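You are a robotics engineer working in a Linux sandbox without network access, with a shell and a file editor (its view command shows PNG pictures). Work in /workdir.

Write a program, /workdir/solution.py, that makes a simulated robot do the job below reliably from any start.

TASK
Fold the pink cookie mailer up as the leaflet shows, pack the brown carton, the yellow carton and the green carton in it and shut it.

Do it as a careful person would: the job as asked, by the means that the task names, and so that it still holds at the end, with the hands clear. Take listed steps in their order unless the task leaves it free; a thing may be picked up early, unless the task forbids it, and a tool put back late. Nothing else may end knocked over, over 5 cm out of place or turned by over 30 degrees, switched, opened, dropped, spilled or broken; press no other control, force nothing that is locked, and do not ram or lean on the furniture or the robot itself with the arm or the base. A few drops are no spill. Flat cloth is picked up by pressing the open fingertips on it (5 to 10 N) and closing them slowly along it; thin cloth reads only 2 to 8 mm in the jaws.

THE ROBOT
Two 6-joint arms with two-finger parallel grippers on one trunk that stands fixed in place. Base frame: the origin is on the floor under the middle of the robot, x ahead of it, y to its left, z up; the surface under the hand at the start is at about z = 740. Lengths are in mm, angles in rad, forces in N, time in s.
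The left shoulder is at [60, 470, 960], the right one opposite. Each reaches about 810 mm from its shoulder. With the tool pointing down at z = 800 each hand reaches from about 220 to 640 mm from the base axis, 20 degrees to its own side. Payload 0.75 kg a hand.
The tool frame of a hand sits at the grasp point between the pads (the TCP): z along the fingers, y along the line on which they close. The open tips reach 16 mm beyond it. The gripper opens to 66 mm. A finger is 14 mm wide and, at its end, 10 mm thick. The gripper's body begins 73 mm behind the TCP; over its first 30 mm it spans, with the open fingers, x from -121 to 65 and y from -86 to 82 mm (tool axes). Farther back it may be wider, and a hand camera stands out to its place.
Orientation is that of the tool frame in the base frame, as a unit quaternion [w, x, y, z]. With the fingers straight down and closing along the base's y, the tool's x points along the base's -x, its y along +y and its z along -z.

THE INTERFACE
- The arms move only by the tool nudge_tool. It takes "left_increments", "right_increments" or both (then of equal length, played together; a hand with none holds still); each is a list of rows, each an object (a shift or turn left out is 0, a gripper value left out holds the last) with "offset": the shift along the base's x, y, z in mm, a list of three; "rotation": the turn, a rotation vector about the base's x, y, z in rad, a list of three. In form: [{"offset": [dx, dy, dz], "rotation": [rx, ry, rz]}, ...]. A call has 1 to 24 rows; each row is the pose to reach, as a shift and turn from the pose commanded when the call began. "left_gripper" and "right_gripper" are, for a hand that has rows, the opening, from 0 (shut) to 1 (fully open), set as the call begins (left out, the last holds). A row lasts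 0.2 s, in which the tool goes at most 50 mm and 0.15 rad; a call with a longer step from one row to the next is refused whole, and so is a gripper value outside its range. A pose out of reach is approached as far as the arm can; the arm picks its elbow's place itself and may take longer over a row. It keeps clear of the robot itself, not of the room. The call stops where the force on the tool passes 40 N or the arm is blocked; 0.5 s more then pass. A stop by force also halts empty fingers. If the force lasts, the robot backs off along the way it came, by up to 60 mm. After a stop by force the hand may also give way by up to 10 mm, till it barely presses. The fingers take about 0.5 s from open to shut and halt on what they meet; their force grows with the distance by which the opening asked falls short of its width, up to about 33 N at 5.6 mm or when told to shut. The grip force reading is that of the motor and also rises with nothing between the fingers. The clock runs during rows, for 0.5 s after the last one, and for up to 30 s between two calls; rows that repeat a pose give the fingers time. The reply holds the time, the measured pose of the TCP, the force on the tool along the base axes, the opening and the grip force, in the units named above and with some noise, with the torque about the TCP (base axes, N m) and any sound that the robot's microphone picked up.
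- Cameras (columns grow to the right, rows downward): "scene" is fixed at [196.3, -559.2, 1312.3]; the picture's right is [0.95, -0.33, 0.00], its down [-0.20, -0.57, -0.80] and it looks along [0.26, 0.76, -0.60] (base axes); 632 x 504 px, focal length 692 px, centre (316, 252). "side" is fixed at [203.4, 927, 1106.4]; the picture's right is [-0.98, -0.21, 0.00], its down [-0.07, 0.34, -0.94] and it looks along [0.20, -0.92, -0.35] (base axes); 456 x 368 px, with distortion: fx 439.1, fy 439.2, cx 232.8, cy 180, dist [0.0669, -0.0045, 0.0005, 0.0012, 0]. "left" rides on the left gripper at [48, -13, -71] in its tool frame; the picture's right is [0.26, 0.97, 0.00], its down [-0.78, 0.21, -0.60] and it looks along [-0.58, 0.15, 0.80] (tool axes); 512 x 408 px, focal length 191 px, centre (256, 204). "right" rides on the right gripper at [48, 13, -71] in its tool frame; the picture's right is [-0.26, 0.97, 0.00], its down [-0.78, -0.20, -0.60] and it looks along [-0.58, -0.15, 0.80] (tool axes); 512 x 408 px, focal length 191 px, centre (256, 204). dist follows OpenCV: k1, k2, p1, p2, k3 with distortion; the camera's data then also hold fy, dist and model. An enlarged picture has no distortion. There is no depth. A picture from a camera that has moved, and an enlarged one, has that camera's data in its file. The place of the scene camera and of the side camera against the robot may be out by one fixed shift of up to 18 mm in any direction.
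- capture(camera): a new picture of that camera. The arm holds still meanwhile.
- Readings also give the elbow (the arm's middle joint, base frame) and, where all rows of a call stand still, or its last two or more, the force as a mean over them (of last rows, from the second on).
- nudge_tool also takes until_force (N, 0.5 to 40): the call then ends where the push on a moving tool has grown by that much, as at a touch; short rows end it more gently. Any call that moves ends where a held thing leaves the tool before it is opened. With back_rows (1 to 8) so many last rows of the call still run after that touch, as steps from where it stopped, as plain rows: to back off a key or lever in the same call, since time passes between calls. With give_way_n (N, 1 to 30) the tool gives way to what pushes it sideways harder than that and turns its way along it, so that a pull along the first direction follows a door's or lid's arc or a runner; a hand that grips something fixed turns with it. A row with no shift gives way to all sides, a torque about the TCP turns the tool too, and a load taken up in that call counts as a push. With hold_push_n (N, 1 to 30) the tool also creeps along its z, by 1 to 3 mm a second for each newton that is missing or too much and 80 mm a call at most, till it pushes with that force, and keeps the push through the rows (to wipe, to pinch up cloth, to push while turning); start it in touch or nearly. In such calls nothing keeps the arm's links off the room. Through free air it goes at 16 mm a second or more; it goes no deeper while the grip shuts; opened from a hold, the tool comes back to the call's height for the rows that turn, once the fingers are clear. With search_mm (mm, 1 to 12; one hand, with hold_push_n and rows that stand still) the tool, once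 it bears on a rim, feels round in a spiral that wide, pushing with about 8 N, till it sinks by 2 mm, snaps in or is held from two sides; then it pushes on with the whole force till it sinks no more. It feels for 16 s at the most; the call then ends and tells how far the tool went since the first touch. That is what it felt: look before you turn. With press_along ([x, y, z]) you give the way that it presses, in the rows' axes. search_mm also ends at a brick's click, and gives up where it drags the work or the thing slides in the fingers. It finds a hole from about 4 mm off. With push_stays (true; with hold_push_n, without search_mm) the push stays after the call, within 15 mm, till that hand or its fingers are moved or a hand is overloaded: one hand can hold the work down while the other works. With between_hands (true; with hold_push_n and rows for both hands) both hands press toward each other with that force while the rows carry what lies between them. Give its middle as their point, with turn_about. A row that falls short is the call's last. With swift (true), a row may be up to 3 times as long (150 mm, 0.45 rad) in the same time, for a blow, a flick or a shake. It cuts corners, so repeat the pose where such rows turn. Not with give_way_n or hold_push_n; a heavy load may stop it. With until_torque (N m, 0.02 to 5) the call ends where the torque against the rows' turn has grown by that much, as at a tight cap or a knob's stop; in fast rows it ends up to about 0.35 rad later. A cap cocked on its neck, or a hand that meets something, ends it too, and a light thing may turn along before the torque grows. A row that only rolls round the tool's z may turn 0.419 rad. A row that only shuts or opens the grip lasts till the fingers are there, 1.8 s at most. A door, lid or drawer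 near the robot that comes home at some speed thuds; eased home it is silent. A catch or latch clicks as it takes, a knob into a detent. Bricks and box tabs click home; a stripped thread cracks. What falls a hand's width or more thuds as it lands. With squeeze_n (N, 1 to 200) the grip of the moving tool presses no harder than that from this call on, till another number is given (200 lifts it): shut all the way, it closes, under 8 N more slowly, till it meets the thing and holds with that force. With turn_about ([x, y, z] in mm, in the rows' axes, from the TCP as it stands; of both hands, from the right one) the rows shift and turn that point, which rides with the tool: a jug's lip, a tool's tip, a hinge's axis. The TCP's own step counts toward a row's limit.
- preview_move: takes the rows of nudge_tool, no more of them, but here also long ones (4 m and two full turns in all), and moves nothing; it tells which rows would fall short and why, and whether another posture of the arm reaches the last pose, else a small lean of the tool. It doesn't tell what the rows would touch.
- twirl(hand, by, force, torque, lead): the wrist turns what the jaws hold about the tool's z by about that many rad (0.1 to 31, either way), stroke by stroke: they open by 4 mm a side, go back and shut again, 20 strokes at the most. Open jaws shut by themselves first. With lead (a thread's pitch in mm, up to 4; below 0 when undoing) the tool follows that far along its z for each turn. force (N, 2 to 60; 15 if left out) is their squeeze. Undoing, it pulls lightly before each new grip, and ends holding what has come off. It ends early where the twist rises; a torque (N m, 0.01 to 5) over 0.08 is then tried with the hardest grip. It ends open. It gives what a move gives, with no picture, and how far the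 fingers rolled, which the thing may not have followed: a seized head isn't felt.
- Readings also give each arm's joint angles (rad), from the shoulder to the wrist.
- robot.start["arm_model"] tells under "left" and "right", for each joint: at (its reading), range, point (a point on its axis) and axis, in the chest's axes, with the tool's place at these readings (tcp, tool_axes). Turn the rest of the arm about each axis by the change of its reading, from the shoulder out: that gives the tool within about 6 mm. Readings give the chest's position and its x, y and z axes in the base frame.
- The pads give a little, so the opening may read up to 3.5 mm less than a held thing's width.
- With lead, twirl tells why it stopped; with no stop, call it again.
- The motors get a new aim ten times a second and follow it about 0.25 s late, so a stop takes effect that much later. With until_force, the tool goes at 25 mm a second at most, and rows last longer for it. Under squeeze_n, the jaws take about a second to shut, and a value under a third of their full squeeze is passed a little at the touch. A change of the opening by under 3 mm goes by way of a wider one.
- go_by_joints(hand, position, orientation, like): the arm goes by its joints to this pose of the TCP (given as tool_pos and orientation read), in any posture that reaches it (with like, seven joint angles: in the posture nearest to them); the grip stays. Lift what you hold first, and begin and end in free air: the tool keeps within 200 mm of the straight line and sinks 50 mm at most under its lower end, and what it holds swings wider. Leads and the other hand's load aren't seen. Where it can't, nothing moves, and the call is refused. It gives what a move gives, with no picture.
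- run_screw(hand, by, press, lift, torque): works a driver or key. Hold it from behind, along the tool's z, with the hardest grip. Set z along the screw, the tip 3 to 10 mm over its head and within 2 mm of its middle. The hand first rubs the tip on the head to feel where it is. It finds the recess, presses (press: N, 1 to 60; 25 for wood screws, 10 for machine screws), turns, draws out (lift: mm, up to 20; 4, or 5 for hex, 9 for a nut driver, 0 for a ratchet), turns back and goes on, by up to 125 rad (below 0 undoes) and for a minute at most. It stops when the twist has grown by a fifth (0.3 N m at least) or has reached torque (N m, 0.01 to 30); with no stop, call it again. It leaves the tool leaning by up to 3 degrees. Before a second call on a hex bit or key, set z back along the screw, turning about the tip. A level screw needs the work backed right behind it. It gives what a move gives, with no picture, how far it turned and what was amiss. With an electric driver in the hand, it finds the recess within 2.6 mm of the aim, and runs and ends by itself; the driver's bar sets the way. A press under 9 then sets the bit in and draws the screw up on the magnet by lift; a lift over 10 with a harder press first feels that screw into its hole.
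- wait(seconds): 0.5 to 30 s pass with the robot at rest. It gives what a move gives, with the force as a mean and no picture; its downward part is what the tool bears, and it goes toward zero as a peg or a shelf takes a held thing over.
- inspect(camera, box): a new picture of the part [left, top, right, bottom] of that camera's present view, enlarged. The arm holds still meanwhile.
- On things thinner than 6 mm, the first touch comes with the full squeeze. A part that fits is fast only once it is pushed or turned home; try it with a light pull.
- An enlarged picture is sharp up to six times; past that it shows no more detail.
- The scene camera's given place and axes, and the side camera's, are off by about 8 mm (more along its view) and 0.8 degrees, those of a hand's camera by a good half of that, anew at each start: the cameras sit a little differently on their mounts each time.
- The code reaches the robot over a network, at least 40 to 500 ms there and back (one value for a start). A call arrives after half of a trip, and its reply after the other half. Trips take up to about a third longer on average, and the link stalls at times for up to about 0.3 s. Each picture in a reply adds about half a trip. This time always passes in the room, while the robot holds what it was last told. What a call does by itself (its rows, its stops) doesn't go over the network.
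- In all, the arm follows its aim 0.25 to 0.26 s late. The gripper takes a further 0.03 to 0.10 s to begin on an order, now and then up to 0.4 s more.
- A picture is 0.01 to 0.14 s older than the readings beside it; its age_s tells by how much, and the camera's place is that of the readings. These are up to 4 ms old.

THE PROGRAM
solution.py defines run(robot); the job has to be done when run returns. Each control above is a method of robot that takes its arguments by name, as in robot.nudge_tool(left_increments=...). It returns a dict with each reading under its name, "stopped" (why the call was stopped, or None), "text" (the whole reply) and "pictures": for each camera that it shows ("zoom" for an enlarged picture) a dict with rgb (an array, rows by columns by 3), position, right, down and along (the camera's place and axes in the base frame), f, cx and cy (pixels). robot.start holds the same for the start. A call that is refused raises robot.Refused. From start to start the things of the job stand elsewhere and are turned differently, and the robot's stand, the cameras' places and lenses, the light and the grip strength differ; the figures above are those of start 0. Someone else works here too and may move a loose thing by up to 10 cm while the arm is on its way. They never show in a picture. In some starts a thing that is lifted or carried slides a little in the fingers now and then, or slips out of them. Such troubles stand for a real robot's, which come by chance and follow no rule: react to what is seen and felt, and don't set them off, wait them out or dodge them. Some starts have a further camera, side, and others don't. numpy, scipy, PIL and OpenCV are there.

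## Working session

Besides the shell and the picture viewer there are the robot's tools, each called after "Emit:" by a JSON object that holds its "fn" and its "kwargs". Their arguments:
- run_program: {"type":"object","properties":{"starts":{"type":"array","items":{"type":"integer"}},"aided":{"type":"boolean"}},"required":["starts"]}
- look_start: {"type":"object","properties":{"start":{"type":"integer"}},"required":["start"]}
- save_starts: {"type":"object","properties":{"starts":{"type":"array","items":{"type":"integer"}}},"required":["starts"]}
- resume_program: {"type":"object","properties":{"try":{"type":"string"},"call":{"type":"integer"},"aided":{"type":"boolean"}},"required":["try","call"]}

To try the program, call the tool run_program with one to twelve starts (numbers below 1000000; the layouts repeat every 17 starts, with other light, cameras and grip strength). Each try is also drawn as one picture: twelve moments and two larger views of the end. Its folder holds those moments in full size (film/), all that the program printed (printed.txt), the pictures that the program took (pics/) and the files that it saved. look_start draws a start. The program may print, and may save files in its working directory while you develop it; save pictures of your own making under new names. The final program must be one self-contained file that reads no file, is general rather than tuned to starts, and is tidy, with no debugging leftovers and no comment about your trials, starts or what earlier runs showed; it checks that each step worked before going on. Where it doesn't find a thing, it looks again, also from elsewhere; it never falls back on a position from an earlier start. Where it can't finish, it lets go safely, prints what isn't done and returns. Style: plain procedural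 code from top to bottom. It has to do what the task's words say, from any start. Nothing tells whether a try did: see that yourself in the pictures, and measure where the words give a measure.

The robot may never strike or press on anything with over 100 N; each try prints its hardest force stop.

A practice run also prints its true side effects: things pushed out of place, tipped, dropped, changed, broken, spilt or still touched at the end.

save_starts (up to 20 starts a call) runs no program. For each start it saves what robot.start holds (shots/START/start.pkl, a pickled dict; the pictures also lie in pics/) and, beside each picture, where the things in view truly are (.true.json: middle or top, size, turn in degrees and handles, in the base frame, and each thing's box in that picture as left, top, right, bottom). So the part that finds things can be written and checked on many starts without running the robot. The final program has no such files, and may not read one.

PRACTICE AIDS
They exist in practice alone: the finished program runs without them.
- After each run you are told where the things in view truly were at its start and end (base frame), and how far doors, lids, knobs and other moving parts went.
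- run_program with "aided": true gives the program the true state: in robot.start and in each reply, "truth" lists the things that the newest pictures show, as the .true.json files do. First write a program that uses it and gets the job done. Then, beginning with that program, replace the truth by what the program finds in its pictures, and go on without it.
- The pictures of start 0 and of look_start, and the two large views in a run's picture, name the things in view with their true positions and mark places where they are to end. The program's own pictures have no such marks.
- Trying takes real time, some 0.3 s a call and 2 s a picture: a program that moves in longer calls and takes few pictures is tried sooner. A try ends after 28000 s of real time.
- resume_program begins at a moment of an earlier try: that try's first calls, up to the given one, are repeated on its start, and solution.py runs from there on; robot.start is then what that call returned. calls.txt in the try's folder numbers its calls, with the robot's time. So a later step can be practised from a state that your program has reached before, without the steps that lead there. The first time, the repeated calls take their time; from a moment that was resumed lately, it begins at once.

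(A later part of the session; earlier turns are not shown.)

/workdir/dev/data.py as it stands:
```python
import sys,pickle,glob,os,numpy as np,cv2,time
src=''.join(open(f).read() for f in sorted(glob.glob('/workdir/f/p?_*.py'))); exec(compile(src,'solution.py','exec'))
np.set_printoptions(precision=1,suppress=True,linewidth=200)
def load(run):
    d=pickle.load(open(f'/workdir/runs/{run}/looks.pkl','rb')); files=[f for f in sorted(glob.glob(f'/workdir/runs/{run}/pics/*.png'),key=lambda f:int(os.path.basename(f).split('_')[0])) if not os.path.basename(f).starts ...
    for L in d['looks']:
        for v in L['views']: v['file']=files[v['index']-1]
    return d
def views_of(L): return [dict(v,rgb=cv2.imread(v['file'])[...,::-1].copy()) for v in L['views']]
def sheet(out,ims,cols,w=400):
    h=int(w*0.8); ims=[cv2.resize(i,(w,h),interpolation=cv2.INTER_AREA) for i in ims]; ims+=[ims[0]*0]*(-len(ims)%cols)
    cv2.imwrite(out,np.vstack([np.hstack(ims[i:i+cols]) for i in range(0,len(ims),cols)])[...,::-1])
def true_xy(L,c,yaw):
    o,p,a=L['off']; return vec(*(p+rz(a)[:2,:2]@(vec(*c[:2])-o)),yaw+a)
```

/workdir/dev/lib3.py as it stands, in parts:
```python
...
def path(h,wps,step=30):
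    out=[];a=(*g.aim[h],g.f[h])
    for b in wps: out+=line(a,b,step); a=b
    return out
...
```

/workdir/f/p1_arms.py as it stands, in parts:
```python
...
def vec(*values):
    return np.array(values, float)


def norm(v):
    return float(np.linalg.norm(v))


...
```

View /workdir/v/s.png

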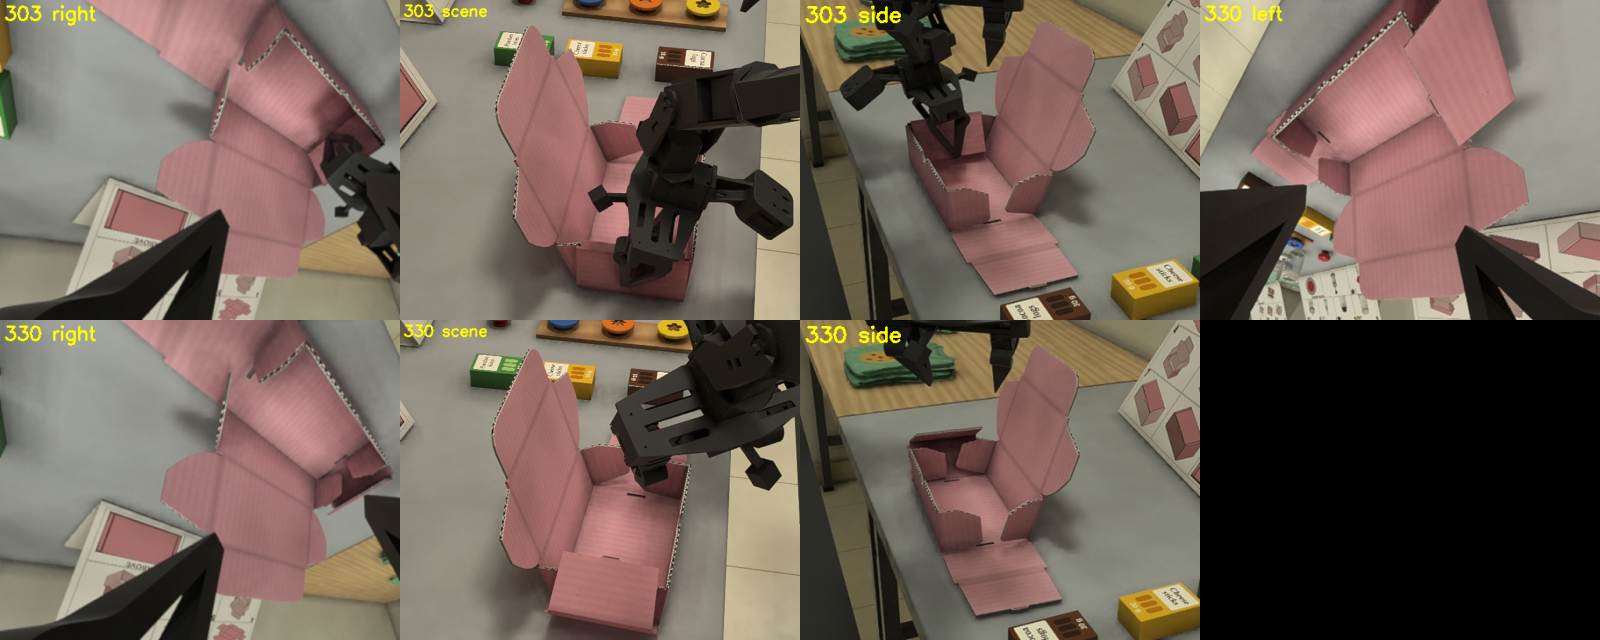

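```bash
cd /workdir; ls dev | tr '\n' ' '; grep -l "click" runs/*/printed.txt | tr '\n' ' '; for r in $(grep -l "click" runs/*/printed.txt | tail -20); do echo $r $(grep -c click $r); done | tail -12
```

```text
an.py an10.py an11.py an12.py an13.py an14.py an2.py an3.py an4.py an5.py an6.py an7.py an8.py an9.py cal.pkl cal2.py chk.py col1.py coll.py data.py e.py ev_c.py ex.py fit0.py geo.py lib0.py lib1.py lib2.py lib3.py m2.py mk.sh mock.py mock2.py model.py o1.py o2.py opt.py outl.py scan1.py sh.py sh.sh sheet.py st.py st2.py st3.py st4.py st5.py top.py top2.py top3.py util.py vb.py vis1.py vt.sh runs/066_start12/printed.txt runs/087_start12/printed.txt runs/089_start12/printed.txt runs/066_start12/printed.txt 1
runs/087_start12/printed.txt 1
runs/089_start12/printed.txt 1
```

```bash
cd /workdir; cut -c1-210 runs/087_start12/printed.txt | head -70; grep -n "^def " runs/089_start12/solution.py | tail -22 | tr '\n' ' '
```

```text
256 tilted ANG bw=90 fw=90 lbe=89? lfe=89? liw=84 low=90 lwt=95 rbe=72 rfe=79 [370.0, 31.0, 765.0] 1.0 15
259 down ANG bw=86 fw=89 lbe=89? lfe=89? liw=84 low=90 lwt=95 rbe=74 rfe=80 riw=11 row=25 rwt=12 [372.0, 26.0, 742.0] 1.0 0
262 swept ANG bw=86? fw=90 lbe=89 lfe=89? liw=84 low=90 lwt=95 rbe=90 rfe=90 riw=11 row=90 rwt=17 [371.0, 25.0, 741.0] 0.0 0
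264 open ANG bw=86? fw=90 lbe=89 lfe=89? liw=84 low=90 lwt=95 rbe=89 rfe=89 riw=7 row=86 rwt=39 [371.0, 25.0, 741.0] 0.0 0
266 roll ANG bw=86? fw=90 lbe=89 lfe=89? liw=84 low=90 lwt=95 rbe=90 rfe=90 riw=9 row=90 rwt=86 [371.0, 25.0, 741.0] 0.0 0
268 down ANG bw=85 fw=90 lbe=89 lfe=89? liw=84 low=90 lwt=95 rbe=90 rfe=90 riw=43 row=90 rwt=97 [371.0, 25.0, 741.0] 0.0 0
268  r tip [ -2.8 -73.9  17.7] err [-2.2  0.  -0.3] F [-2.3 -2.9  2.2] w 52.3 0.6 
SAVED rolledR call 268 t 641.9
270 36 (80, 20) ANG bw=85 fw=90 lbe=89 lfe=89? liw=84 low=90 lwt=95 rbe=89 rfe=89 riw=53 row=90 rwt=97 [371.0, 24.0, 741.0] 0.0 0
270  r tip [ -2.  -79.2  18. ] err [-2.   0.8 -2. ] F [ 2.3  7.3 -2. ] w 36.1 1.1 
   > stopped in row 2 (right hand): the held thing left the tool; the commanded pose is now the measured one
273 22 (85, 23) ANG bw=86 fw=90 lbe=89 lfe=89? liw=85 low=90 lwt=95 rbe=89 rfe=89 riw=84 row=89 rwt=76 [371.0, 25.0, 742.0] 1.0 0
273  r tip [  1.2 -84.4  27.2] err [1.1 0.4 4.2] F [ 1.1  1.8 -0.6] w 22.2 1.2 
275 0 (89, 26) ANG bw=86 fw=90 lbe=89 lfe=89? liw=85 low=90 lwt=94 rbe=90 rfe=90 riw=111 row=90 rwt=69 [374.0, 26.0, 742.0] 1.0 0
275  r tip [  5.  -88.1  29.2] err [4.9 0.8 3.2] F [ 3.4  4.3 -5.5] w 8.5 32.7 
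278 0 (89, 26, 17) ANG bw=86 fw=90 lbe=89 lfe=89? liw=85 low=90 lwt=94 rbe=90 rfe=90 riw=110 row=90 rwt=70 [373.0, 26.0, 742.0] 1.0 0
278  r tip [  3.4 -89.5  27.6] err [ 3.3 -0.6  1.6] F [ 5.1  6.4 13.8] w 9.0 16.9 
280 0 (89, 26, 17) ANG bw=86 fw=90 lbe=89? lfe=89? liw=85 low=90 lwt=94 rbe=90 rfe=90 riw=109 row=90 rwt=72 [372.0, 25.0, 742.0] 1.0 0
280  r tip [  3.1 -89.8  27.4] err [ 3.1 -0.9  1.3] F [ 5.7  5.1 11.7] w 9.2 13.2 
282 0 (89, 26, 17) ANG bw=86 fw=90 lbe=89? lfe=89? liw=85 low=90 lwt=94 rbe=90 rfe=90 riw=105 row=90 rwt=75 [372.0, 25.0, 742.0] 1.0 0
282  r tip [  2.  -90.   27.1] err [ 2.  -1.1  1.1] F [ 2.9  2.3 10.1] w 9.3 10.5 
284 let go ANG bw=86 fw=90 lbe=89? lfe=89? liw=85 low=90 lwt=94 rbe=89 rfe=90 riw=103 row=90 rwt=76 [372.0, 25.0, 742.0] 1.0 0
   > heard: click
289 top 12 ANG bw=86? fw=90 lbe=89? lfe=89? liw=85 low=90 lwt=94 rbe=89 rfe=89 riw=98 row=90 rwt=81 [371.0, 24.0, 742.0] 0.0 0
289  r tip [ -3.5 -87.9  63.2] err [-0.6 -0.   1.2] F [2.7 2.3 7.5] w 0.0 24.8 
291 top 22 ANG bw=86? fw=90 lbe=89? lfe=89? liw=85 low=90 lwt=94 rbe=89 rfe=89 riw=88 row=89 rwt=91 [371.0, 24.0, 742.0] 0.0 0
291  r tip [ -3.8 -88.3  62. ] err [-0.9 -0.5 -0. ] F [ 6.8 11.5 16.6] w 0.0 24.9 
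297  ANG bw=86? fw=90? lbe=89? lfe=89? liw=85 low=90 lwt=94 rbe=89 rfe=89 riw=87 row=90 rwt=92 [371.0, 23.0, 741.0] 0.0 0
SAVED sideR call 297 t 676.3
652:def back_up2(top=132): 665:def front_over(h,top=158,b0=55): 674:def ear(h,k,wall=88,over=145,wait=5): 687:def pinch_front2(h): 689:def away(h): p,R=g.aim[h]; go(h,(p+g.B[1]@V(0,SIDE[h]*90,40),R)) 690:def grasped(h,wall=90): 692:def TS(h,vv,z,t=0,fz=0,fw=0,u=2): return C(V(u,SIDE[h]*vv,z),ori(h,fw,t,-(180-2*min(t,45))),f=-Z*fz) 693:def side_wall2(h,pivot=213,tilt=10,fw=0): 709:def cornered(h,w,out=0,fz=0): 711:def corner(h,w): 716:def side_click(h,fw=-12): 724:def top_press(h,fw=-12): 730:def side_grip(h,out=0,fz=0): 732:def hold_side(h): 734:def free_side(h): 736:def lid_frame(w,l): 739:def lid_now(): return wall_now('back wall',86),wall_now('lid',0) 740:def tuck(h,top=120,wait=5): 750:def pincer(h,n,v,z,w,lean_=62): 753:def tuck2(h,width=6,wait=10): 761:def wing(h,width=14,wait=5): 770:def main(robot): 
```

```bash
cd /workdir; sed -n 685,729p runs/089_start12/solution.py | cut -c1-260; grep -n "^def ori" -A3 runs/089_start12/solution.py; grep -ln "rolledL" runs/*/printed.txt; r=$(grep -l "SAVED rolledL" runs/*/printed.txt | tail -1); cut -c1-190 $r | tail -22
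```

```text
    g.ang[name]=75; p,R,_=W[6]
    go(h,[w[:2] for w in W[-2:5:-2]]+[(p+g.B[1]@V(0,s*45,25),R),(p+g.B[1]@V(0,s*70,70),R)],step=14,free=False); see('ear out',(0,60*s,30),150)
def pinch_front2(h):
    g.what='pinch'; s=SIDE[h]; p,R,_=C(V(-53,s*getattr(g,'pv',55),getattr(g,'pz',28)),ori(h,0,getattr(g,'pl',20),90)); goj(h,(p-R[:,2]*60,R),grip=50); go(h,(p,R),step=12); settle(h); go(h,[(p,R,-Z*2)],grip=0,free=False); show(h,'pinched'); need(gripped(h),'pin
def away(h): p,R=g.aim[h]; go(h,(p+g.B[1]@V(0,SIDE[h]*90,40),R))
def grasped(h,wall=90):
    Q=ry(wall-90); return C(V(-51.4,0,1.35)+Q@V(0,SIDE[h]*getattr(g,'pv',55),g.grip),Q@ori(h,0,getattr(g,'pl',20),90))
def TS(h,vv,z,t=0,fz=0,fw=0,u=2): return C(V(u,SIDE[h]*vv,z),ori(h,fw,t,-(180-2*min(t,45))),f=-Z*fz)
def side_wall2(h,pivot=213,tilt=10,fw=0):
    s=SIDE[h]; o=OTHER[h]; g.what='side'; S=h[0].upper(); near=((0,60*s,40),130)
    def T(vv,z,t=0,fz=0): return TS(h,vv,z,t,fz,fw*(1-t/45),2+fw*.7*(1-t/45)*min(z,60)/60)
    def roll(k): return tilted(lambda:grasped(o),s*k,-s*pivot)
    def A(b,r,t): return T(93+r*cos(b),1+r*sin(b),t)
    goj(h,T(265,90,45),grip=0)
    go(o,[roll(k) for k in np.linspace(0,tilt,4)],step=10,free=False); see('tilted')
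    go(h,[T(240,35,45),T(192,30,45)],step=15)
    rows({h:line(T(192,30,45),A(22,90,45),n=8),o:[roll(k) for k in np.linspace(tilt,0,9)[1:]]},free=False); see('down')
    g.ang_path=lambda k:{'outer'+S:min(90,25+80*k)}
    go(h,[A(*w) for w in ((40,88,45),(55,88,45),(70,88,30),(85,88,12),(95,86,0))],step=8,free=False); see('swept',*near)
    need(g.T[h+' outer wall']['now']>72,'outer wall'); g.ang['top'+S]=80
    go(h,line(T(86,87),T(112,87),n=3),grip=52,step=50,free=False); see('open',*near)
    go(h,[T(95,86),T(82,76),T(74,60)],step=8,free=False); see('roll',*near)
    g.ang['inner'+S]=80
    go(h,[T(74,18)],step=8,free=False); see('down',*near); show(h); save('rolled'+S)
def cornered(h,w,out=0,fz=0):
    Q=ry(90-w); R=Q@ori(h,0,55,-90); return C(V(51.4,0,1.35)+Q@V(-23,SIDE[h]*80,22)-R[:,2]*out,R,f=-Z*fz)
def corner(h,w):
    g.what='corner'; goj(h,cornered(h,w,70),grip=66); go(h,cornered(h,w,25),step=15); settle(h); go(h,cornered(h,w),step=8); see('at corner')
    go(h,[cornered(h,w)],grip=0,squeeze_n=20,free=False); show(h,'corner')
    g.ang_path=lambda k:{'back':w+(88-w)*k}
    go(h,[cornered(h,b,0,2) for b in np.linspace(w,92,6)],step=6,free=False); see('upright'); show(h)
def side_click(h,fw=-12):
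    s=SIDE[h]; S=h[0].upper(); near=((0,60*s,40),130); g.ang['inner'+S]=100
    def T(vv,z,fz=0): return TS(h,vv,z,0,fz,fw,0)
    def step(w,*t,**kw): r=go(h,T(*t),grip=w,step=3,free=False,**kw); see('%d %s'%(w,t),*near); show(h); return 'click' in r['text']
    step(36,80,20); step(22,85,23); step(0,89,26); go(h,T(89,26,17),step=3,free=False)
    for n in (15,12,9):
        if step(0,89,26,17,squeeze_n=n): break
    go(h,[T(89,24)],grip=40,squeeze_n=200,free=False); see('let go',*near); go(h,TS(h,89,85,0,0,fw,-10))
def top_press(h,fw=-12):
    g.what='top'
    def T(z,fz=0): return TS(h,88,z,0,fz,fw,-3)
    go(h,T(80),grip=0); go(h,T(66),step=5)
    for f in (12,22): go(h,[T(62),T(62,f)],step=4,free=False); see('top %d'%f,(0,60*SIDE[h],40),130); show(h)
    go(h,[T(63),T(100)],step=10,free=False)
617:def ori(h,fw,out,roll): return ry(fw)@lean(90*SIDE[h],out,roll*SIDE[h])
618-def table_at(x,xs,rows_): return [np.interp(x,xs,c) for c in zip(*rows_)]
619-def unpinch(h,back=0):
620-    if back: go(h,[reared(0,0)],step=8,free=False)
runs/076_start12/printed.txt
runs/077_start12/printed.txt
runs/079_start12/printed.txt
runs/080_start12/printed.txt
runs/081_start12/printed.txt
SAVED rolledL call 198 t 539.0
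203  ANG bw=69 fw=90 lbe=89 lfe=89 liw=95 low=88 lwt=53 rbe=85? rfe=85 [368.0, 30.0, 743.0] 3.0 1
SAVED caged call 203 t 545.6
210 at corner ANG bw=69? fw=89 lbe=89 lfe=89 liw=94 low=88 lwt=53 rbe=85 rfe=85 [367.0, 30.0, 745.0] 2.0 2
211 corner r tip [ 39.2 -78.5  35. ] err [1.1 1.3 4.7] F [3.2 0.2 9.3] w 47.7 17.7 
213 upright ANG bw=82 fw=89? lbe=89 lfe=89 liw=91 low=88 lwt=56 rbe=81 rfe=85 rlw=8 [366.0, 29.0, 745.0] 2.0 2
213  r tip [ 28.8 -79.5  28.5] err [1.  0.4 5.9] F [ 3.1  1.5 -0.6] w 49.8 20.2 
SAVED corner call 213 t 564.6
215 shut 22 ANG bw=83 fw=89? lbe=89 lfe=89 liw=98 low=89 lwt=68 rbe=80 rfe=85 rlw=6 [365.0, 31.0, 743.0] 1.0 1
215  l tip [ 0.6 84.3 20. ] err [ 0.6 -0.7  2. ] F [ 3.5 -6.4 -2.8] w 21.6 0.6 
217 shut 0 ANG bw=84 fw=89? lbe=90 lfe=90 liw=112 low=90 lwt=68 rbe=80 rfe=85 rlw=5 [365.0, 31.0, 743.0] 1.0 0
217  l tip [ 0.2 89.6 18.4] err [ 0.3 -0.4  0.4] F [ 3.5 -6.8  0. ] w 8.5 32.9 
SAVED shutL call 217 t 568.4
218  l tip [ 0.8 89.6 19. ] err [ 0.7 -0.4  1. ] F [ 3.5 -6.7  0.9] w 8.9 14.0 
220 push 5 ANG bw=84 fw=89? lbe=90 lfe=90 liw=111 low=90 lwt=69 rbe=80 rfe=85 rlw=5 [364.0, 31.0, 742.0] 1.0 0
220  l tip [ 0.6 89.6 17.4] err [ 0.5 -0.3  1.4] F [-0.1 -1.6  8.5] w 8.9 14.6 
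222 push 12 ANG bw=84 fw=89? lbe=90 lfe=90 liw=111 low=90 lwt=69 rbe=80 rfe=85 rlw=5 [364.0, 31.0, 742.0] 1.0 0
222  l tip [ 0.5 89.8 17.4] err [ 0.5 -0.2  1.4] F [ 0.1 -1.5 15.6] w 8.9 14.0 
224 push 18 ANG bw=84 fw=89? lbe=90 lfe=90 liw=109 low=90 lwt=71 rbe=80 rfe=85 rlw=5 [364.0, 31.0, 742.0] 1.0 0
224  l tip [ 0.3 89.6 17.3] err [ 0.3 -0.3  1.3] F [ 3.1 -4.6 18.4] w 9.0 15.1 
226 let go ANG bw=84 fw=89? lbe=89 lfe=89 liw=98 low=88 lwt=61 rbe=77 rfe=85 rlw=3 [368.0, 34.0, 742.0] -1.0 0
SAVED sideL call 226 t 576.9
```

```bash
cd /workdir; for s in 0 9 13 16 7; do awk '/==== shut_side/{c++} c==1' runs/103_start$s/trace.txt | grep -E "shut_side:1445|back_wall:140[678]|click_side:141[46]|lo=" | cut -d' ' -f1,4- | cut -c1-150; echo; done; grep -E "^31[0-3]" runs/103_start8/calls.txt | cut -c1-300; for r in 082 083 084 085 086; do echo == $r; grep -E "ANG|tip|click" runs/${r}_start12/printed.txt | sed 's/lbe.*liw/liw/; s/rbe.*\[3/[3/' | cut -c1-130 | tail -12; done
```

```text
323 l tip[-1.3 77.3 14.6] err[-1.  -0.8 -3.3] F[ 4.  -6.6 -3.5] w40.1 
    front=87 back=67 lfe=89 lbe=89 lo=88 lt=55 li=93 rfe=84 rbe=84 [378.5  24.2   1.5]
336 r tip[ 40.  -78.7  31.5] err[1.3 1.3 0.6] F[-3.2 -1.3  0.9] w47.6 
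337 r tip[ 28.9 -79.8  25.4] err[1.5 0.1 2.8] F[ 4.1  1.9 -2.3] w49.3 
338 r tip[ 25.5 -80.4  20.8] err[-1.4 -0.5 -1.5] F[-0.  -1.6  6. ] w48.5 
339 l tip[-0.6 78.  19.7] err[-0.4 -2.1 -0.3] F[ 2.8 -4.5 -2.6] w36.5 
340 l tip[-1.3 83.6 20.6] err[-1.  -1.5 -2.4] F[ 4.4 -6.5 -2.7] w20.3 
341 l tip[-2.2 88.1 20.8] err[-1.9 -1.1 -5.2] F[ 3.4 -7.9  0.3] w8.5 
342 l tip[-4.5 90.3 17.7] err[-4.1  1.  -8.2] F[ 3.1 -7.2  7.7] w8.5 
    front=90 back=86 lfe=84 lbe=83 lo=48 lt=33 li=69 rfe=83 rbe=78 [368.5  25.1   0.5]

306 l tip[-1.7 79.2 14.9] err[-1.3  0.9 -3.1] F[ 3.6 -5.2 -0.2] w40.3 
    front=85 back=68 lfe=92 lbe=89 lo=88 lt=53 li=95 rfe=90 rbe=84 [378.   25.    4.5]
317 r tip[ 38.9 -78.2  32.1] err[0.5 1.7 1.4] F[-2.2 -1.1  1.6] w47.5 
318 r tip[ 27.6 -79.9  23.4] err[0.2 0.  0.7] F[ 4.2  2.1 -0.4] w48.9 
319 r tip[ 26.5 -80.   21.7] err[-0.6 -0.1 -0.6] F[-1.  -1.2  9. ] w48.5 
320 l tip[-1.4 80.  18.3] err[-1.3 -0.3 -1.6] F[ 3.3 -5.8 -1.6] w35.6 
321 l tip[-1.1 84.9 21.6] err[-0.9 -0.4 -1.3] F[ 2.6 -6.3 -2.4] w22.0 
322 l tip[-2.6 89.8 20.4] err[-2.4  0.5 -5.6] F[ 4.1 -9.9  0.3] w8.2 
323 l tip[-4.1 90.4 18.2] err[-3.8  1.2 -7.7] F[  3.7 -11.3   5.3] w8.2 
    front=90 back=86 lfe=87 lbe=81 lo=47 lt=33 li=70 rfe=88 rbe=83 [368.1  22.9   4.5]

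316 l tip[-1.5 78.8 14.4] err[-1.4  0.8 -3.6] F[ 3.4 -6.4 -4.1] w40.1 
    front=88 back=64 lfe=89 lbe=88 lo=88 lt=57 li=91 rfe=84 rbe=77 [374.7  20.2   2.9]
328 r tip[ 40.4 -79.4  30.4] err[-0.1  0.5 -0.9] F[ 1.9 -0.6  1.8] w46.6 
329 r tip[ 33.9 -81.9  32.1] err[ 6.  -1.9  9.5] F[ 2.8 -0.6  0.2] w32.1 
330 r tip[ 26.7 -84.6  16.3] err[-0.6 -4.5 -5.7] F[-0.5 -1.9  6. ] w11.2 
331 l tip[ 0.1 75.4 18. ] err[ 0.1 -4.5 -2. ] F[ 0.  -1.   0.3] w36.0 stopped in row 3 (left hand): the held thing left the tool; the commanded pose i
332 l tip[ 4.5 75.8 28.3] err[ 4.3 -4.   8.3] F[ 1.7 -6.3 -2.6] w36.1 r tip[ 29.4 -83.1  22.8] err[ 2.  -3.   0.7] F[ 1.7  0.8 -3. ] w3.0 
333 l tip[ 4.9 81.9 30.8] err[ 4.7 -3.   7.7] F[ 0.7 -3.2 -3.3] w21.9 
334 l tip[ 2.2 89.4 28.4] err[2.1 0.4 2.3] F[ 2.5 -6.6 -2.6] w8.6 
335 l tip[-1.6 90.6 24.8] err[-1.5  1.7 -1.2] F[-1.5 -2.1  6.9] w8.8 
    front=90 back=86 lfe=85 lbe=80 lo=47 lt=35 li=67 rfe=84 rbe=17 [350.7  20.8   2.9]
    front=90 back=86 lfe=85 lbe=80 lo=47 lt=35 li=67 rfe=84 rbe=17 [350.7  20.8   2.9]
    front=88 back=70 lfe=85 lbe=82 lo=48 lt=35 li=67 rfe=84 rbe=17 [375.2  51.2  21.9]
    front=88 back=70 lfe=85 lbe=82 lo=48 lt=35 li=67 rfe=84 rbe=17 [375.2  51.2  21.9]
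    front=90 back=72 lfe=86 lbe=87 lo=51 lt=35 li=67 rfe=84 rbe=17 [381.   65.3   2.9]
    front=88 back=72 lfe=85 lbe=87 lo=50 lt=34 li=67 rfe=84 rbe=85 [381.   64.3   1.9]

342 l tip[-0.2 79.3 15.8] err[-0.1  1.3 -2.2] F[ 4.3 -5.7 -0.7] w40.6 
    front=86 back=66 lfe=92 lbe=89 lo=88 lt=55 li=92 rfe=83 rbe=81 [379.3  23.5   2.4]
355 r tip[ 39.5 -78.9  29.4] err[ 0.3  1.1 -1.3] F[ 0.1  0.3 -0.5] w47.7 
356 r tip[ 34.4 -80.4  33.5] err[ 6.4 -0.5 10.8] F[ 3.9 -0.8  5.3] w48.2 
357 r tip[ 27.1 -85.   17.7] err[-0.2 -4.9 -4.3] F[ 0.3 -2.5  5.2] w45.8 
358 l tip[-0.7 81.2 19.4] err[-0.6  1.2 -0.6] F[ 3.1 -6.1 -2.9] w38.9 
359 l tip[-0.6 87.3 21.5] err[-0.5  2.3 -1.5] F[ 1.5 -3.4 -2.1] w20.3 
360 l tip[-3.  89.3 21.7] err[-2.9  0.3 -4.3] F[ 0.1 -7.  -2. ] w9.0 
361 l tip[-7.1 89.4 19. ] err[-7.   0.3 -6.9] F[-2.5 -4.7  9.7] w9.0 
    front=90 back=86 lfe=88 lbe=86 lo=45 lt=33 li=68 rfe=83 rbe=17 [356.3  23.3   2.4]
    front=90 back=86 lfe=88 lbe=86 lo=45 lt=33 li=68 rfe=83 rbe=17 [356.3  23.3   2.4]
    front=86 back=86 lfe=88 lbe=86 lo=47 lt=33 li=68 rfe=83 rbe=17 [379.1  49.5  21.4]
    front=86 back=86 lfe=88 lbe=86 lo=47 lt=33 li=68 rfe=83 rbe=17 [379.1  49.5  21.4]
    front=86 back=86 lfe=93 lbe=86 lo=47 lt=33 li=68 rfe=83 rbe=17 [382.9  73.5  28.4]

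302 l tip[ 0.7 76.6 20.7] err[ 0.9 -1.7  2.8] F[ 2.3 -1.4 -0.6] w40.1 
    front=88 back=66 lfe=89 lbe=89 lo=88 lt=54 li=92 rfe=87 rbe=82 [379.9  18.   -0.1]
314 r tip[ 40.  -78.6  30.2] err[ 1.   1.2 -0.8] F[-1.4 -2.7  1.3] w47.7 
315 r tip[ 35.  -79.3  32.2] err[7.2 0.5 9.3] F[5.6 0.9 0.9] w49.7 
316 r tip[ 27.4 -81.7  18.1] err[ 0.4 -1.7 -4. ] F[ 1.7 -2.1  5.6] w48.2 
317 l tip[ 0.9 79.3 24.6] err[ 1.1 -0.9  4.6] F[ 1.  -2.6 -0.9] w36.3 
318 l tip[ 2.  85.2 24.5] err[ 2.2 -0.1  1.5] F[ 3.3 -6.7 -0.4] w22.6 
319 l tip[ 2.  87.7 27.5] err[ 2.2 -1.6  1.5] F[ 2.  -4.4 -2.1] w8.2 
320 l tip[-0.2 89.4 24.1] err[ 0.   0.1 -1.9] F[ 6.1 -9.2 13.9] w8.3 
    front=87 back=86 lfe=89 lbe=82 lo=46 lt=33 li=68 rfe=86 rbe=68 [372.8  21.9  -4.1]

310 599.7 s nudge_tool
311 600.6 s nudge_tool
312 601.6 s nudge_tool
313 603.0 s nudge_tool
== 082
216  l tip [-0.7 79.3 31.1] err [-0.6  0.2 -0.8] F [ 1.2 -2.3 -3. ] w 39.6 0.3 
218 22 (85, 28, 3) ANG bw=78 fw=89? liw=100 low=90 lwt=61 [370.0, 32.0, 745.0] 0.0 3
218  l tip [ 1.2 83.9 30.7] err [ 1.2 -1.1  2.7] F [ 2.3 -4.6  2.8] w 19.4 1.9 
221 13 (88, 22, 6) ANG bw=79 fw=89? liw=119 low=90 lwt=55 [371.0, 32.0, 745.0] -1.0 3
221  l tip [ 1.8 87.7 26.5] err [ 1.9 -0.2  4.5] F [ 1.1 -1.7  2.5] w 15.8 1.2 
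223 9 (90, 16, 10) ANG bw=79 fw=89? liw=120 low=90 lwt=60 [371.0, 31.0, 745.0] 0.0 2
223  l tip [ 2.9 88.9 24.5] err [ 2.8 -1.   8.5] F [-0.4 -0.7 11. ] w 9.2 8.8 
225 9 (90, 11, 12) ANG bw=80 fw=89? liw=118 low=90 lwt=62 [371.0, 30.0, 745.0] -1.0 2
225  l tip [ 3.4 89.  22.8] err [ 3.3 -0.9 11.7] F [-0.1  0.7 13.3] w 9.5 9.9 
227 0 (90, 11, 5) ANG bw=81 fw=89? liw=118 low=90 lwt=62 [374.0, 28.0, 746.0] 0.0 1
227  l tip [ 5.2 85.8 22.8] err [ 5.  -4.  11.8] F [-1.4  1.2 -1. ] w 8.5 31.6 
229 let go ANG bw=81? fw=88 liw=94 low=88 lwt=56 [374.0, 33.0, 745.0] -2.0 2
== 083
220  l tip [-1.3 76.5 32.9] err [-1.3 -2.5  0.9] F [ 0.8 -4.3 -1.8] w 39.9 0.5 
222 22 (85, 28, 3) ANG bw=92? fw=89? liw=98 low=89 lwt=68 [369.0, 30.0, 746.0] 1.0 3
222  l tip [-0.  84.2 27.6] err [-0.  -0.8 -0.4] F [ 2.3 -4.7 -0.5] w 22.0 0.2 
224 13 (88, 22, 6) ANG bw=92 fw=89? liw=108 low=90 lwt=70 [368.0, 30.0, 744.0] 1.0 3
224  l tip [-0.7 89.  18. ] err [-0.6  0.9 -4. ] F [-0.1 -1.9  3.2] w 13.4 0.6 
226 9 (90, 16, 10) ANG bw=92 fw=89? liw=111 low=90 lwt=69 [368.0, 31.0, 744.0] 1.0 3
226  l tip [-1.2 89.4 14. ] err [-1.2 -0.6 -2. ] F [ 0.6 -4.6  7. ] w 9.6 3.9 
228 9 (90, 11, 12) ANG bw=92 fw=89? liw=111 low=90 lwt=69 [367.0, 32.0, 744.0] 1.0 3
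228  l tip [-1.8 90.1  7.3] err [-1.7  0.1 -3.7] F [-0.3 -4.6  7.7] w 9.6 4.1 
230 0 (90, 11, 5) ANG bw=92 fw=89? liw=112 low=90 lwt=68 [368.0, 32.0, 745.0] 1.0 3
230  l tip [-1.3 89.5  8.3] err [-1.3 -0.6 -2.7] F [-1.6  2.3  0.8] w 8.6 30.8 
232 let go ANG bw=92 fw=89? liw=99 low=89 lwt=64 [368.0, 32.0, 745.0] 1.0 3
== 084
221 13 (88, 28, 5) ANG bw=89? fw=89? liw=106 low=90 lwt=70 [367.0, 29.0, 741.0] 2.0 0
221  l tip [ 0.2 86.7 27.9] err [ 0.2 -1.3 -0.1] F [ 2.7 -5.2  4.3] w 11.4 3.4 
223 0 (89, 27, 5) ANG bw=89? fw=89? liw=111 low=90 lwt=69 [367.0, 30.0, 741.0] 2.0 0
223  l tip [ 0.6 88.3 27.5] err [ 0.5 -0.7  0.5] F [ 0.  -2.9  1.8] w 8.8 22.1 
225 0 (89, 24, 14) ANG bw=89? fw=89? liw=110 low=90 lwt=70 [367.0, 30.0, 741.0] 2.0 0
225  l tip [ 0.3 88.8 27.1] err [ 0.2 -0.2  3.1] F [-0.5 -1.8 23.8] w 8.8 22.3 
227 0 (89, 24, 20) ANG bw=89? fw=89? liw=110 low=90 lwt=70 [367.0, 30.0, 741.0] 2.0 0
227  l tip [ 0.8 88.9 27.5] err [ 0.8 -0.1  3.5] F [-0.5 -1.  24.5] w 8.8 22.2 
229 0 (89, 24, 26) ANG bw=89? fw=89? liw=108 low=90 lwt=72 [367.0, 30.0, 741.0] 2.0 0
229  l tip [ 0.5 88.7 27.2] err [ 0.5 -0.2  3.2] F [ 0.2 -0.5 27.8] w 8.7 22.5 
231 let go ANG bw=89? fw=89? liw=95 low=88 lwt=60 [367.0, 31.0, 742.0] 2.0 0
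235  ANG bw=89? fw=89? liw=64 low=51 lwt=42 [358.0, 34.0, 741.0] 1.0 0
== 085
223 0 (89, 26, 17) ANG bw=89? fw=89? liw=112 low=90 lwt=68 [368.0, 29.0, 741.0] 2.0 0
223  l tip [ 2.5 87.  32. ] err [ 2.4 -1.9  6. ] F [ 0.3 -2.4 27.5] w 8.4 33.5 
225 0 (89, 26, 17) ANG bw=89? fw=89? liw=110 low=90 lwt=70 [368.0, 29.0, 741.0] 2.0 0
225  l tip [ 2.2 87.3 31.7] err [ 2.1 -1.6  5.7] F [-0.5 -0.5 21.4] w 8.7 17.3 
227 0 (89, 26, 17) ANG bw=89? fw=89? liw=108 low=90 lwt=72 [368.0, 29.0, 741.0] 2.0 0
227  l tip [ 2.2 87.3 31.7] err [ 2.1 -1.6  5.7] F [-0.2 -0.9 21. ] w 8.8 16.8 
229 0 (89, 26, 17) ANG bw=89? fw=89? liw=100 low=90 lwt=80 [368.0, 29.0, 741.0] 2.0 0
229  l tip [ 2.4 87.3 31.1] err [ 2.3 -1.6  5. ] F [ 1.2 -2.7 19.8] w 8.8 14.2 
231 0 (89, 26, 17) ANG bw=89? fw=89? liw=100 low=90 lwt=80 [367.0, 29.0, 741.0] 2.0 0
231  l tip [ 2.2 87.1 28.6] err [ 2.1 -1.8  2.6] F [ 3.2 -5.7 15.9] w 9.5 11.0 
233 let go ANG bw=89? fw=89? liw=100 low=90 lwt=79 [367.0, 29.0, 742.0] 2.0 0
237  ANG bw=89? fw=89? liw=100 low=90 lwt=79 [362.0, 32.0, 741.0] 2.0 0
== 086
277 0 (89, 26, 17) ANG bw=85? fw=90 liw=85 low=90 lwt=95 [371.0, 23.0, 742.0] 1.0 0
277  r tip [  0.5 -86.6  30.7] err [0.5 2.1 4.7] F [ 2.7  3.9 17.4] w 17.3 17.3 
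279 0 (89, 26, 17) ANG bw=85? fw=90 liw=85 low=90 lwt=95 [371.0, 23.0, 742.0] 1.0 0
279  r tip [  0.5 -86.6  30.7] err [0.5 2.1 4.7] F [ 0.4  2.9 17.8] w 17.4 13.5 
281 0 (89, 26, 17) ANG bw=85? fw=90 liw=85 low=90 lwt=95 [371.0, 23.0, 742.0] 1.0 0
281  r tip [  0.5 -86.6  30.7] err [0.5 2.1 4.7] F [ 0.2  1.  16.9] w 17.6 10.4 
283 let go ANG bw=85? fw=90 liw=85 low=90 lwt=95 [371.0, 23.0, 742.0] 1.0 0
288 top 12 ANG bw=85? fw=90 liw=85 low=90 lwt=94 [371.0, 22.0, 742.0] 0.0 0
288  r tip [ -3.5 -88.5  65.3] err [-0.6 -0.7  3.3] F [2.8 4.3 9.7] w 0.3 25.9 
290 top 22 ANG bw=85? fw=90 liw=85 low=90 lwt=94 [370.0, 22.0, 742.0] 0.0 0
290  r tip [ -3.2 -89.5  64.7] err [-0.2 -1.7  2.7] F [ 4.4  4.5 15.3] w 0.3 25.7 
296  ANG bw=87? fw=90? liw=85 low=90 lwt=94 [371.0, 22.0, 741.0] 0.0 0
```

```bash
cd /workdir; python3 - <<'E'
import sys; sys.path.insert(0,'/workdir/dev')
from data import *
ims=[]
for run,n in (('103_start12',203),('103_start7',205),('103_start8',277)):
    d=load(run)
    for L in d['looks']:
        if L['kind']=='track' and L['n']==n:
            for v in views_of(L):
                if v['name']!='right': ims.append(v['rgb']); print(v['name'],v['rgb'].shape,round(v['f']),round(norm(v['position']-vec(*L['frame'][:2],740))))
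sheet('v/s.png',ims,3,520)
E
for s in 12 7 8; do grep -E "raise_front_and_back:12(7|8)" runs/103_start$s/trace.txt | grep -v "picture:" | head -16 | cut -d' ' -f1,3- | sed 's/raise_front_and_back/r/' | cut -c1-170 | sed -n '3,12p'; echo; done
```

```text
left (408, 512, 3) 260 334
scene (504, 632, 3) 1083 961
side (373, 456, 3) 855 898
left (408, 512, 3) 264 335
scene (504, 632, 3) 1241 970
side (373, 456, 3) 901 890
left (408, 512, 3) 272 336
scene (504, 632, 3) 1008 913
side (373, 456, 3) 770 856
184 press_down:1084<r:1274 l tip[90.6 63.5  5.1] err[ 0.2  0.5 -3.9] F[ 7.8 -4.7 15. ] w0.0 
185 r:1275 l tip[90.  63.6  4.7] err[-0.5  0.7 -4.3] F[ 5.3 -3.3 13.6] w0.0 r tip[ 27.3 -60.5 124.8] err[-30.6   1.1  -5.1] F[-6.1 -2.8  0. ] w2.8 
186 r:1275 l tip[90.6 63.3  5.2] err[ 0.2  0.4 -3.8] F[ 4.9 -4.1 13.1] w0.0 r tip[ 52.5 -59.9 128.7] err[-5.4  1.6 -1.2] F[-6.8 -0.6 10.2] w2.8 
187 lift_off:1089<r:1276 l tip[91.3 64.  15.7] err[ 0.8  0.9 -3.3] F[ 8.1 -2.  -5. ] w0.0 
188 lift_off:1090<r:1276 l tip[90.7 72.4 26.3] err[ 0.3 -0.6 -2.7] F[ 7.3 -2.6 -4.5] w0.0 
189 r:1277 l tip[130.8 217.7 119.2] err[ 0.7 -2.  -0.8] F[ 5.5 -1.4 -1.8] w0.0 
190 r:1280 r tip[128.4 -61.1  92. ] err[-7.2  0.6 -7.2] F[-6.2 -7.3  3.7] w2.4 
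191 dwell:385<r:1281 
192 r:1282 r tip[ -6.6 -60.4 106. ] err[0.6 1.1 0.5] F[1.  0.5 2.3] w2.4 
193 carry:1112<r:1283 r tip[-17.5 -60.  100.1] err[-0.7  1.5 -0.1] F[-3.9 -5.5  0.5] w2.4 

186 press_down:1084<r:1274 l tip[88.3 63.6  4.3] err[-2.2  0.7 -4.7] F[ 8.7 -6.6 14.3] w0.3 
187 r:1275 l tip[88.6 63.9  4.9] err[-1.9  0.9 -4.1] F[ 4.5 -4.1 15.8] w0.3 r tip[ 29.  -58.2 126.9] err[-29.6  -1.1  -5.5] F[-5.  -3.3  2.2] w2.3 
188 r:1275 l tip[89.2 64.7  4.9] err[-1.3  1.8 -4.1] F[ 5.7 -2.4 15.3] w0.3 r tip[ 55.4 -58.  130.6] err[-3.2 -0.8 -1.7] F[-7.7 -7.4 10. ] w2.6 
189 lift_off:1089<r:1276 l tip[90.1 66.1 13.2] err[-0.4  3.  -5.8] F[ 9.7 -2.5 -7.2] w0.3 
190 lift_off:1090<r:1276 l tip[89.5 74.9 23.3] err[-1.   1.9 -5.7] F[ 8.5 -3.3 -5.7] w0.3 
191 r:1277 l tip[129.9 217.6 118.5] err[-0.4 -2.2 -1.6] F[ 6.  -1.5 -1.2] w0.3 
192 r:1280 r tip[135.2 -57.9  99.7] err[-2.1 -0.8 -1.6] F[-3.1 -4.8  5.2] w2.6 
193 dwell:385<r:1281 
194 r:1282 r tip[ -8.3 -55.4 111.9] err[-1.8  1.7  3.8] F[-0.   0.1  5.7] w2.6 
195 carry:1112<r:1283 r tip[-18.4 -55.4 105.9] err[-2.   1.6  3.1] F[-4.6 -5.5  3. ] w2.6 

181 press_down:1084<r:1274 l tip[89.8 63.4  6.2] err[-0.7  0.5 -2.8] F[ 5.2 -2.2 14.4] w0.0 
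182 r:1275 l tip[90.3 64.6  6.1] err[-0.1  1.7 -2.9] F[ 4.9 -2.9 15.7] w0.0 r tip[ 30.  -59.1 127.8] err[-28.4  -1.2  -4.5] F[-7.5 -9.8  4.6] w2.7 
183 r:1275 l tip[90.7 65.   6.1] err[ 0.2  2.1 -2.9] F[ 4.9 -1.8 15. ] w0.0 r tip[ 56.4 -59.2 131.4] err[-2.1 -1.2 -0.8] F[ -8.3 -11.2  13.8] w2.8 
184 lift_off:1089<r:1276 l tip[91.  66.4 12.9] err[ 0.6  3.3 -6.1] F[ 9.7 -1.  -7.5] w0.0 
185 lift_off:1090<r:1276 l tip[91.  75.9 25.5] err[ 0.6  2.9 -3.5] F[ 8.2 -2.8 -5.1] w0.0 
186 r:1277 l tip[129.1 218.6 121.3] err[-1.1 -1.   1.2] F[ 6.7 -1.4 -0.6] w0.0 
187 r:1280 r tip[136.4 -58.   98.8] err[-0.8 -0.1 -2.4] F[-3.7 -5.2  4.9] w2.7 
188 dwell:385<r:1281 
189 r:1282 r tip[ -7.2 -55.1 111.9] err[-0.7  2.6  4. ] F[-0.3  0.7  4.6] w2.7 
190 carry:1112<r:1283 r tip[-18.1 -55.3 105.2] err[-1.6  2.5  2.6] F[-4.  -4.8  2.1] w2.7 
```

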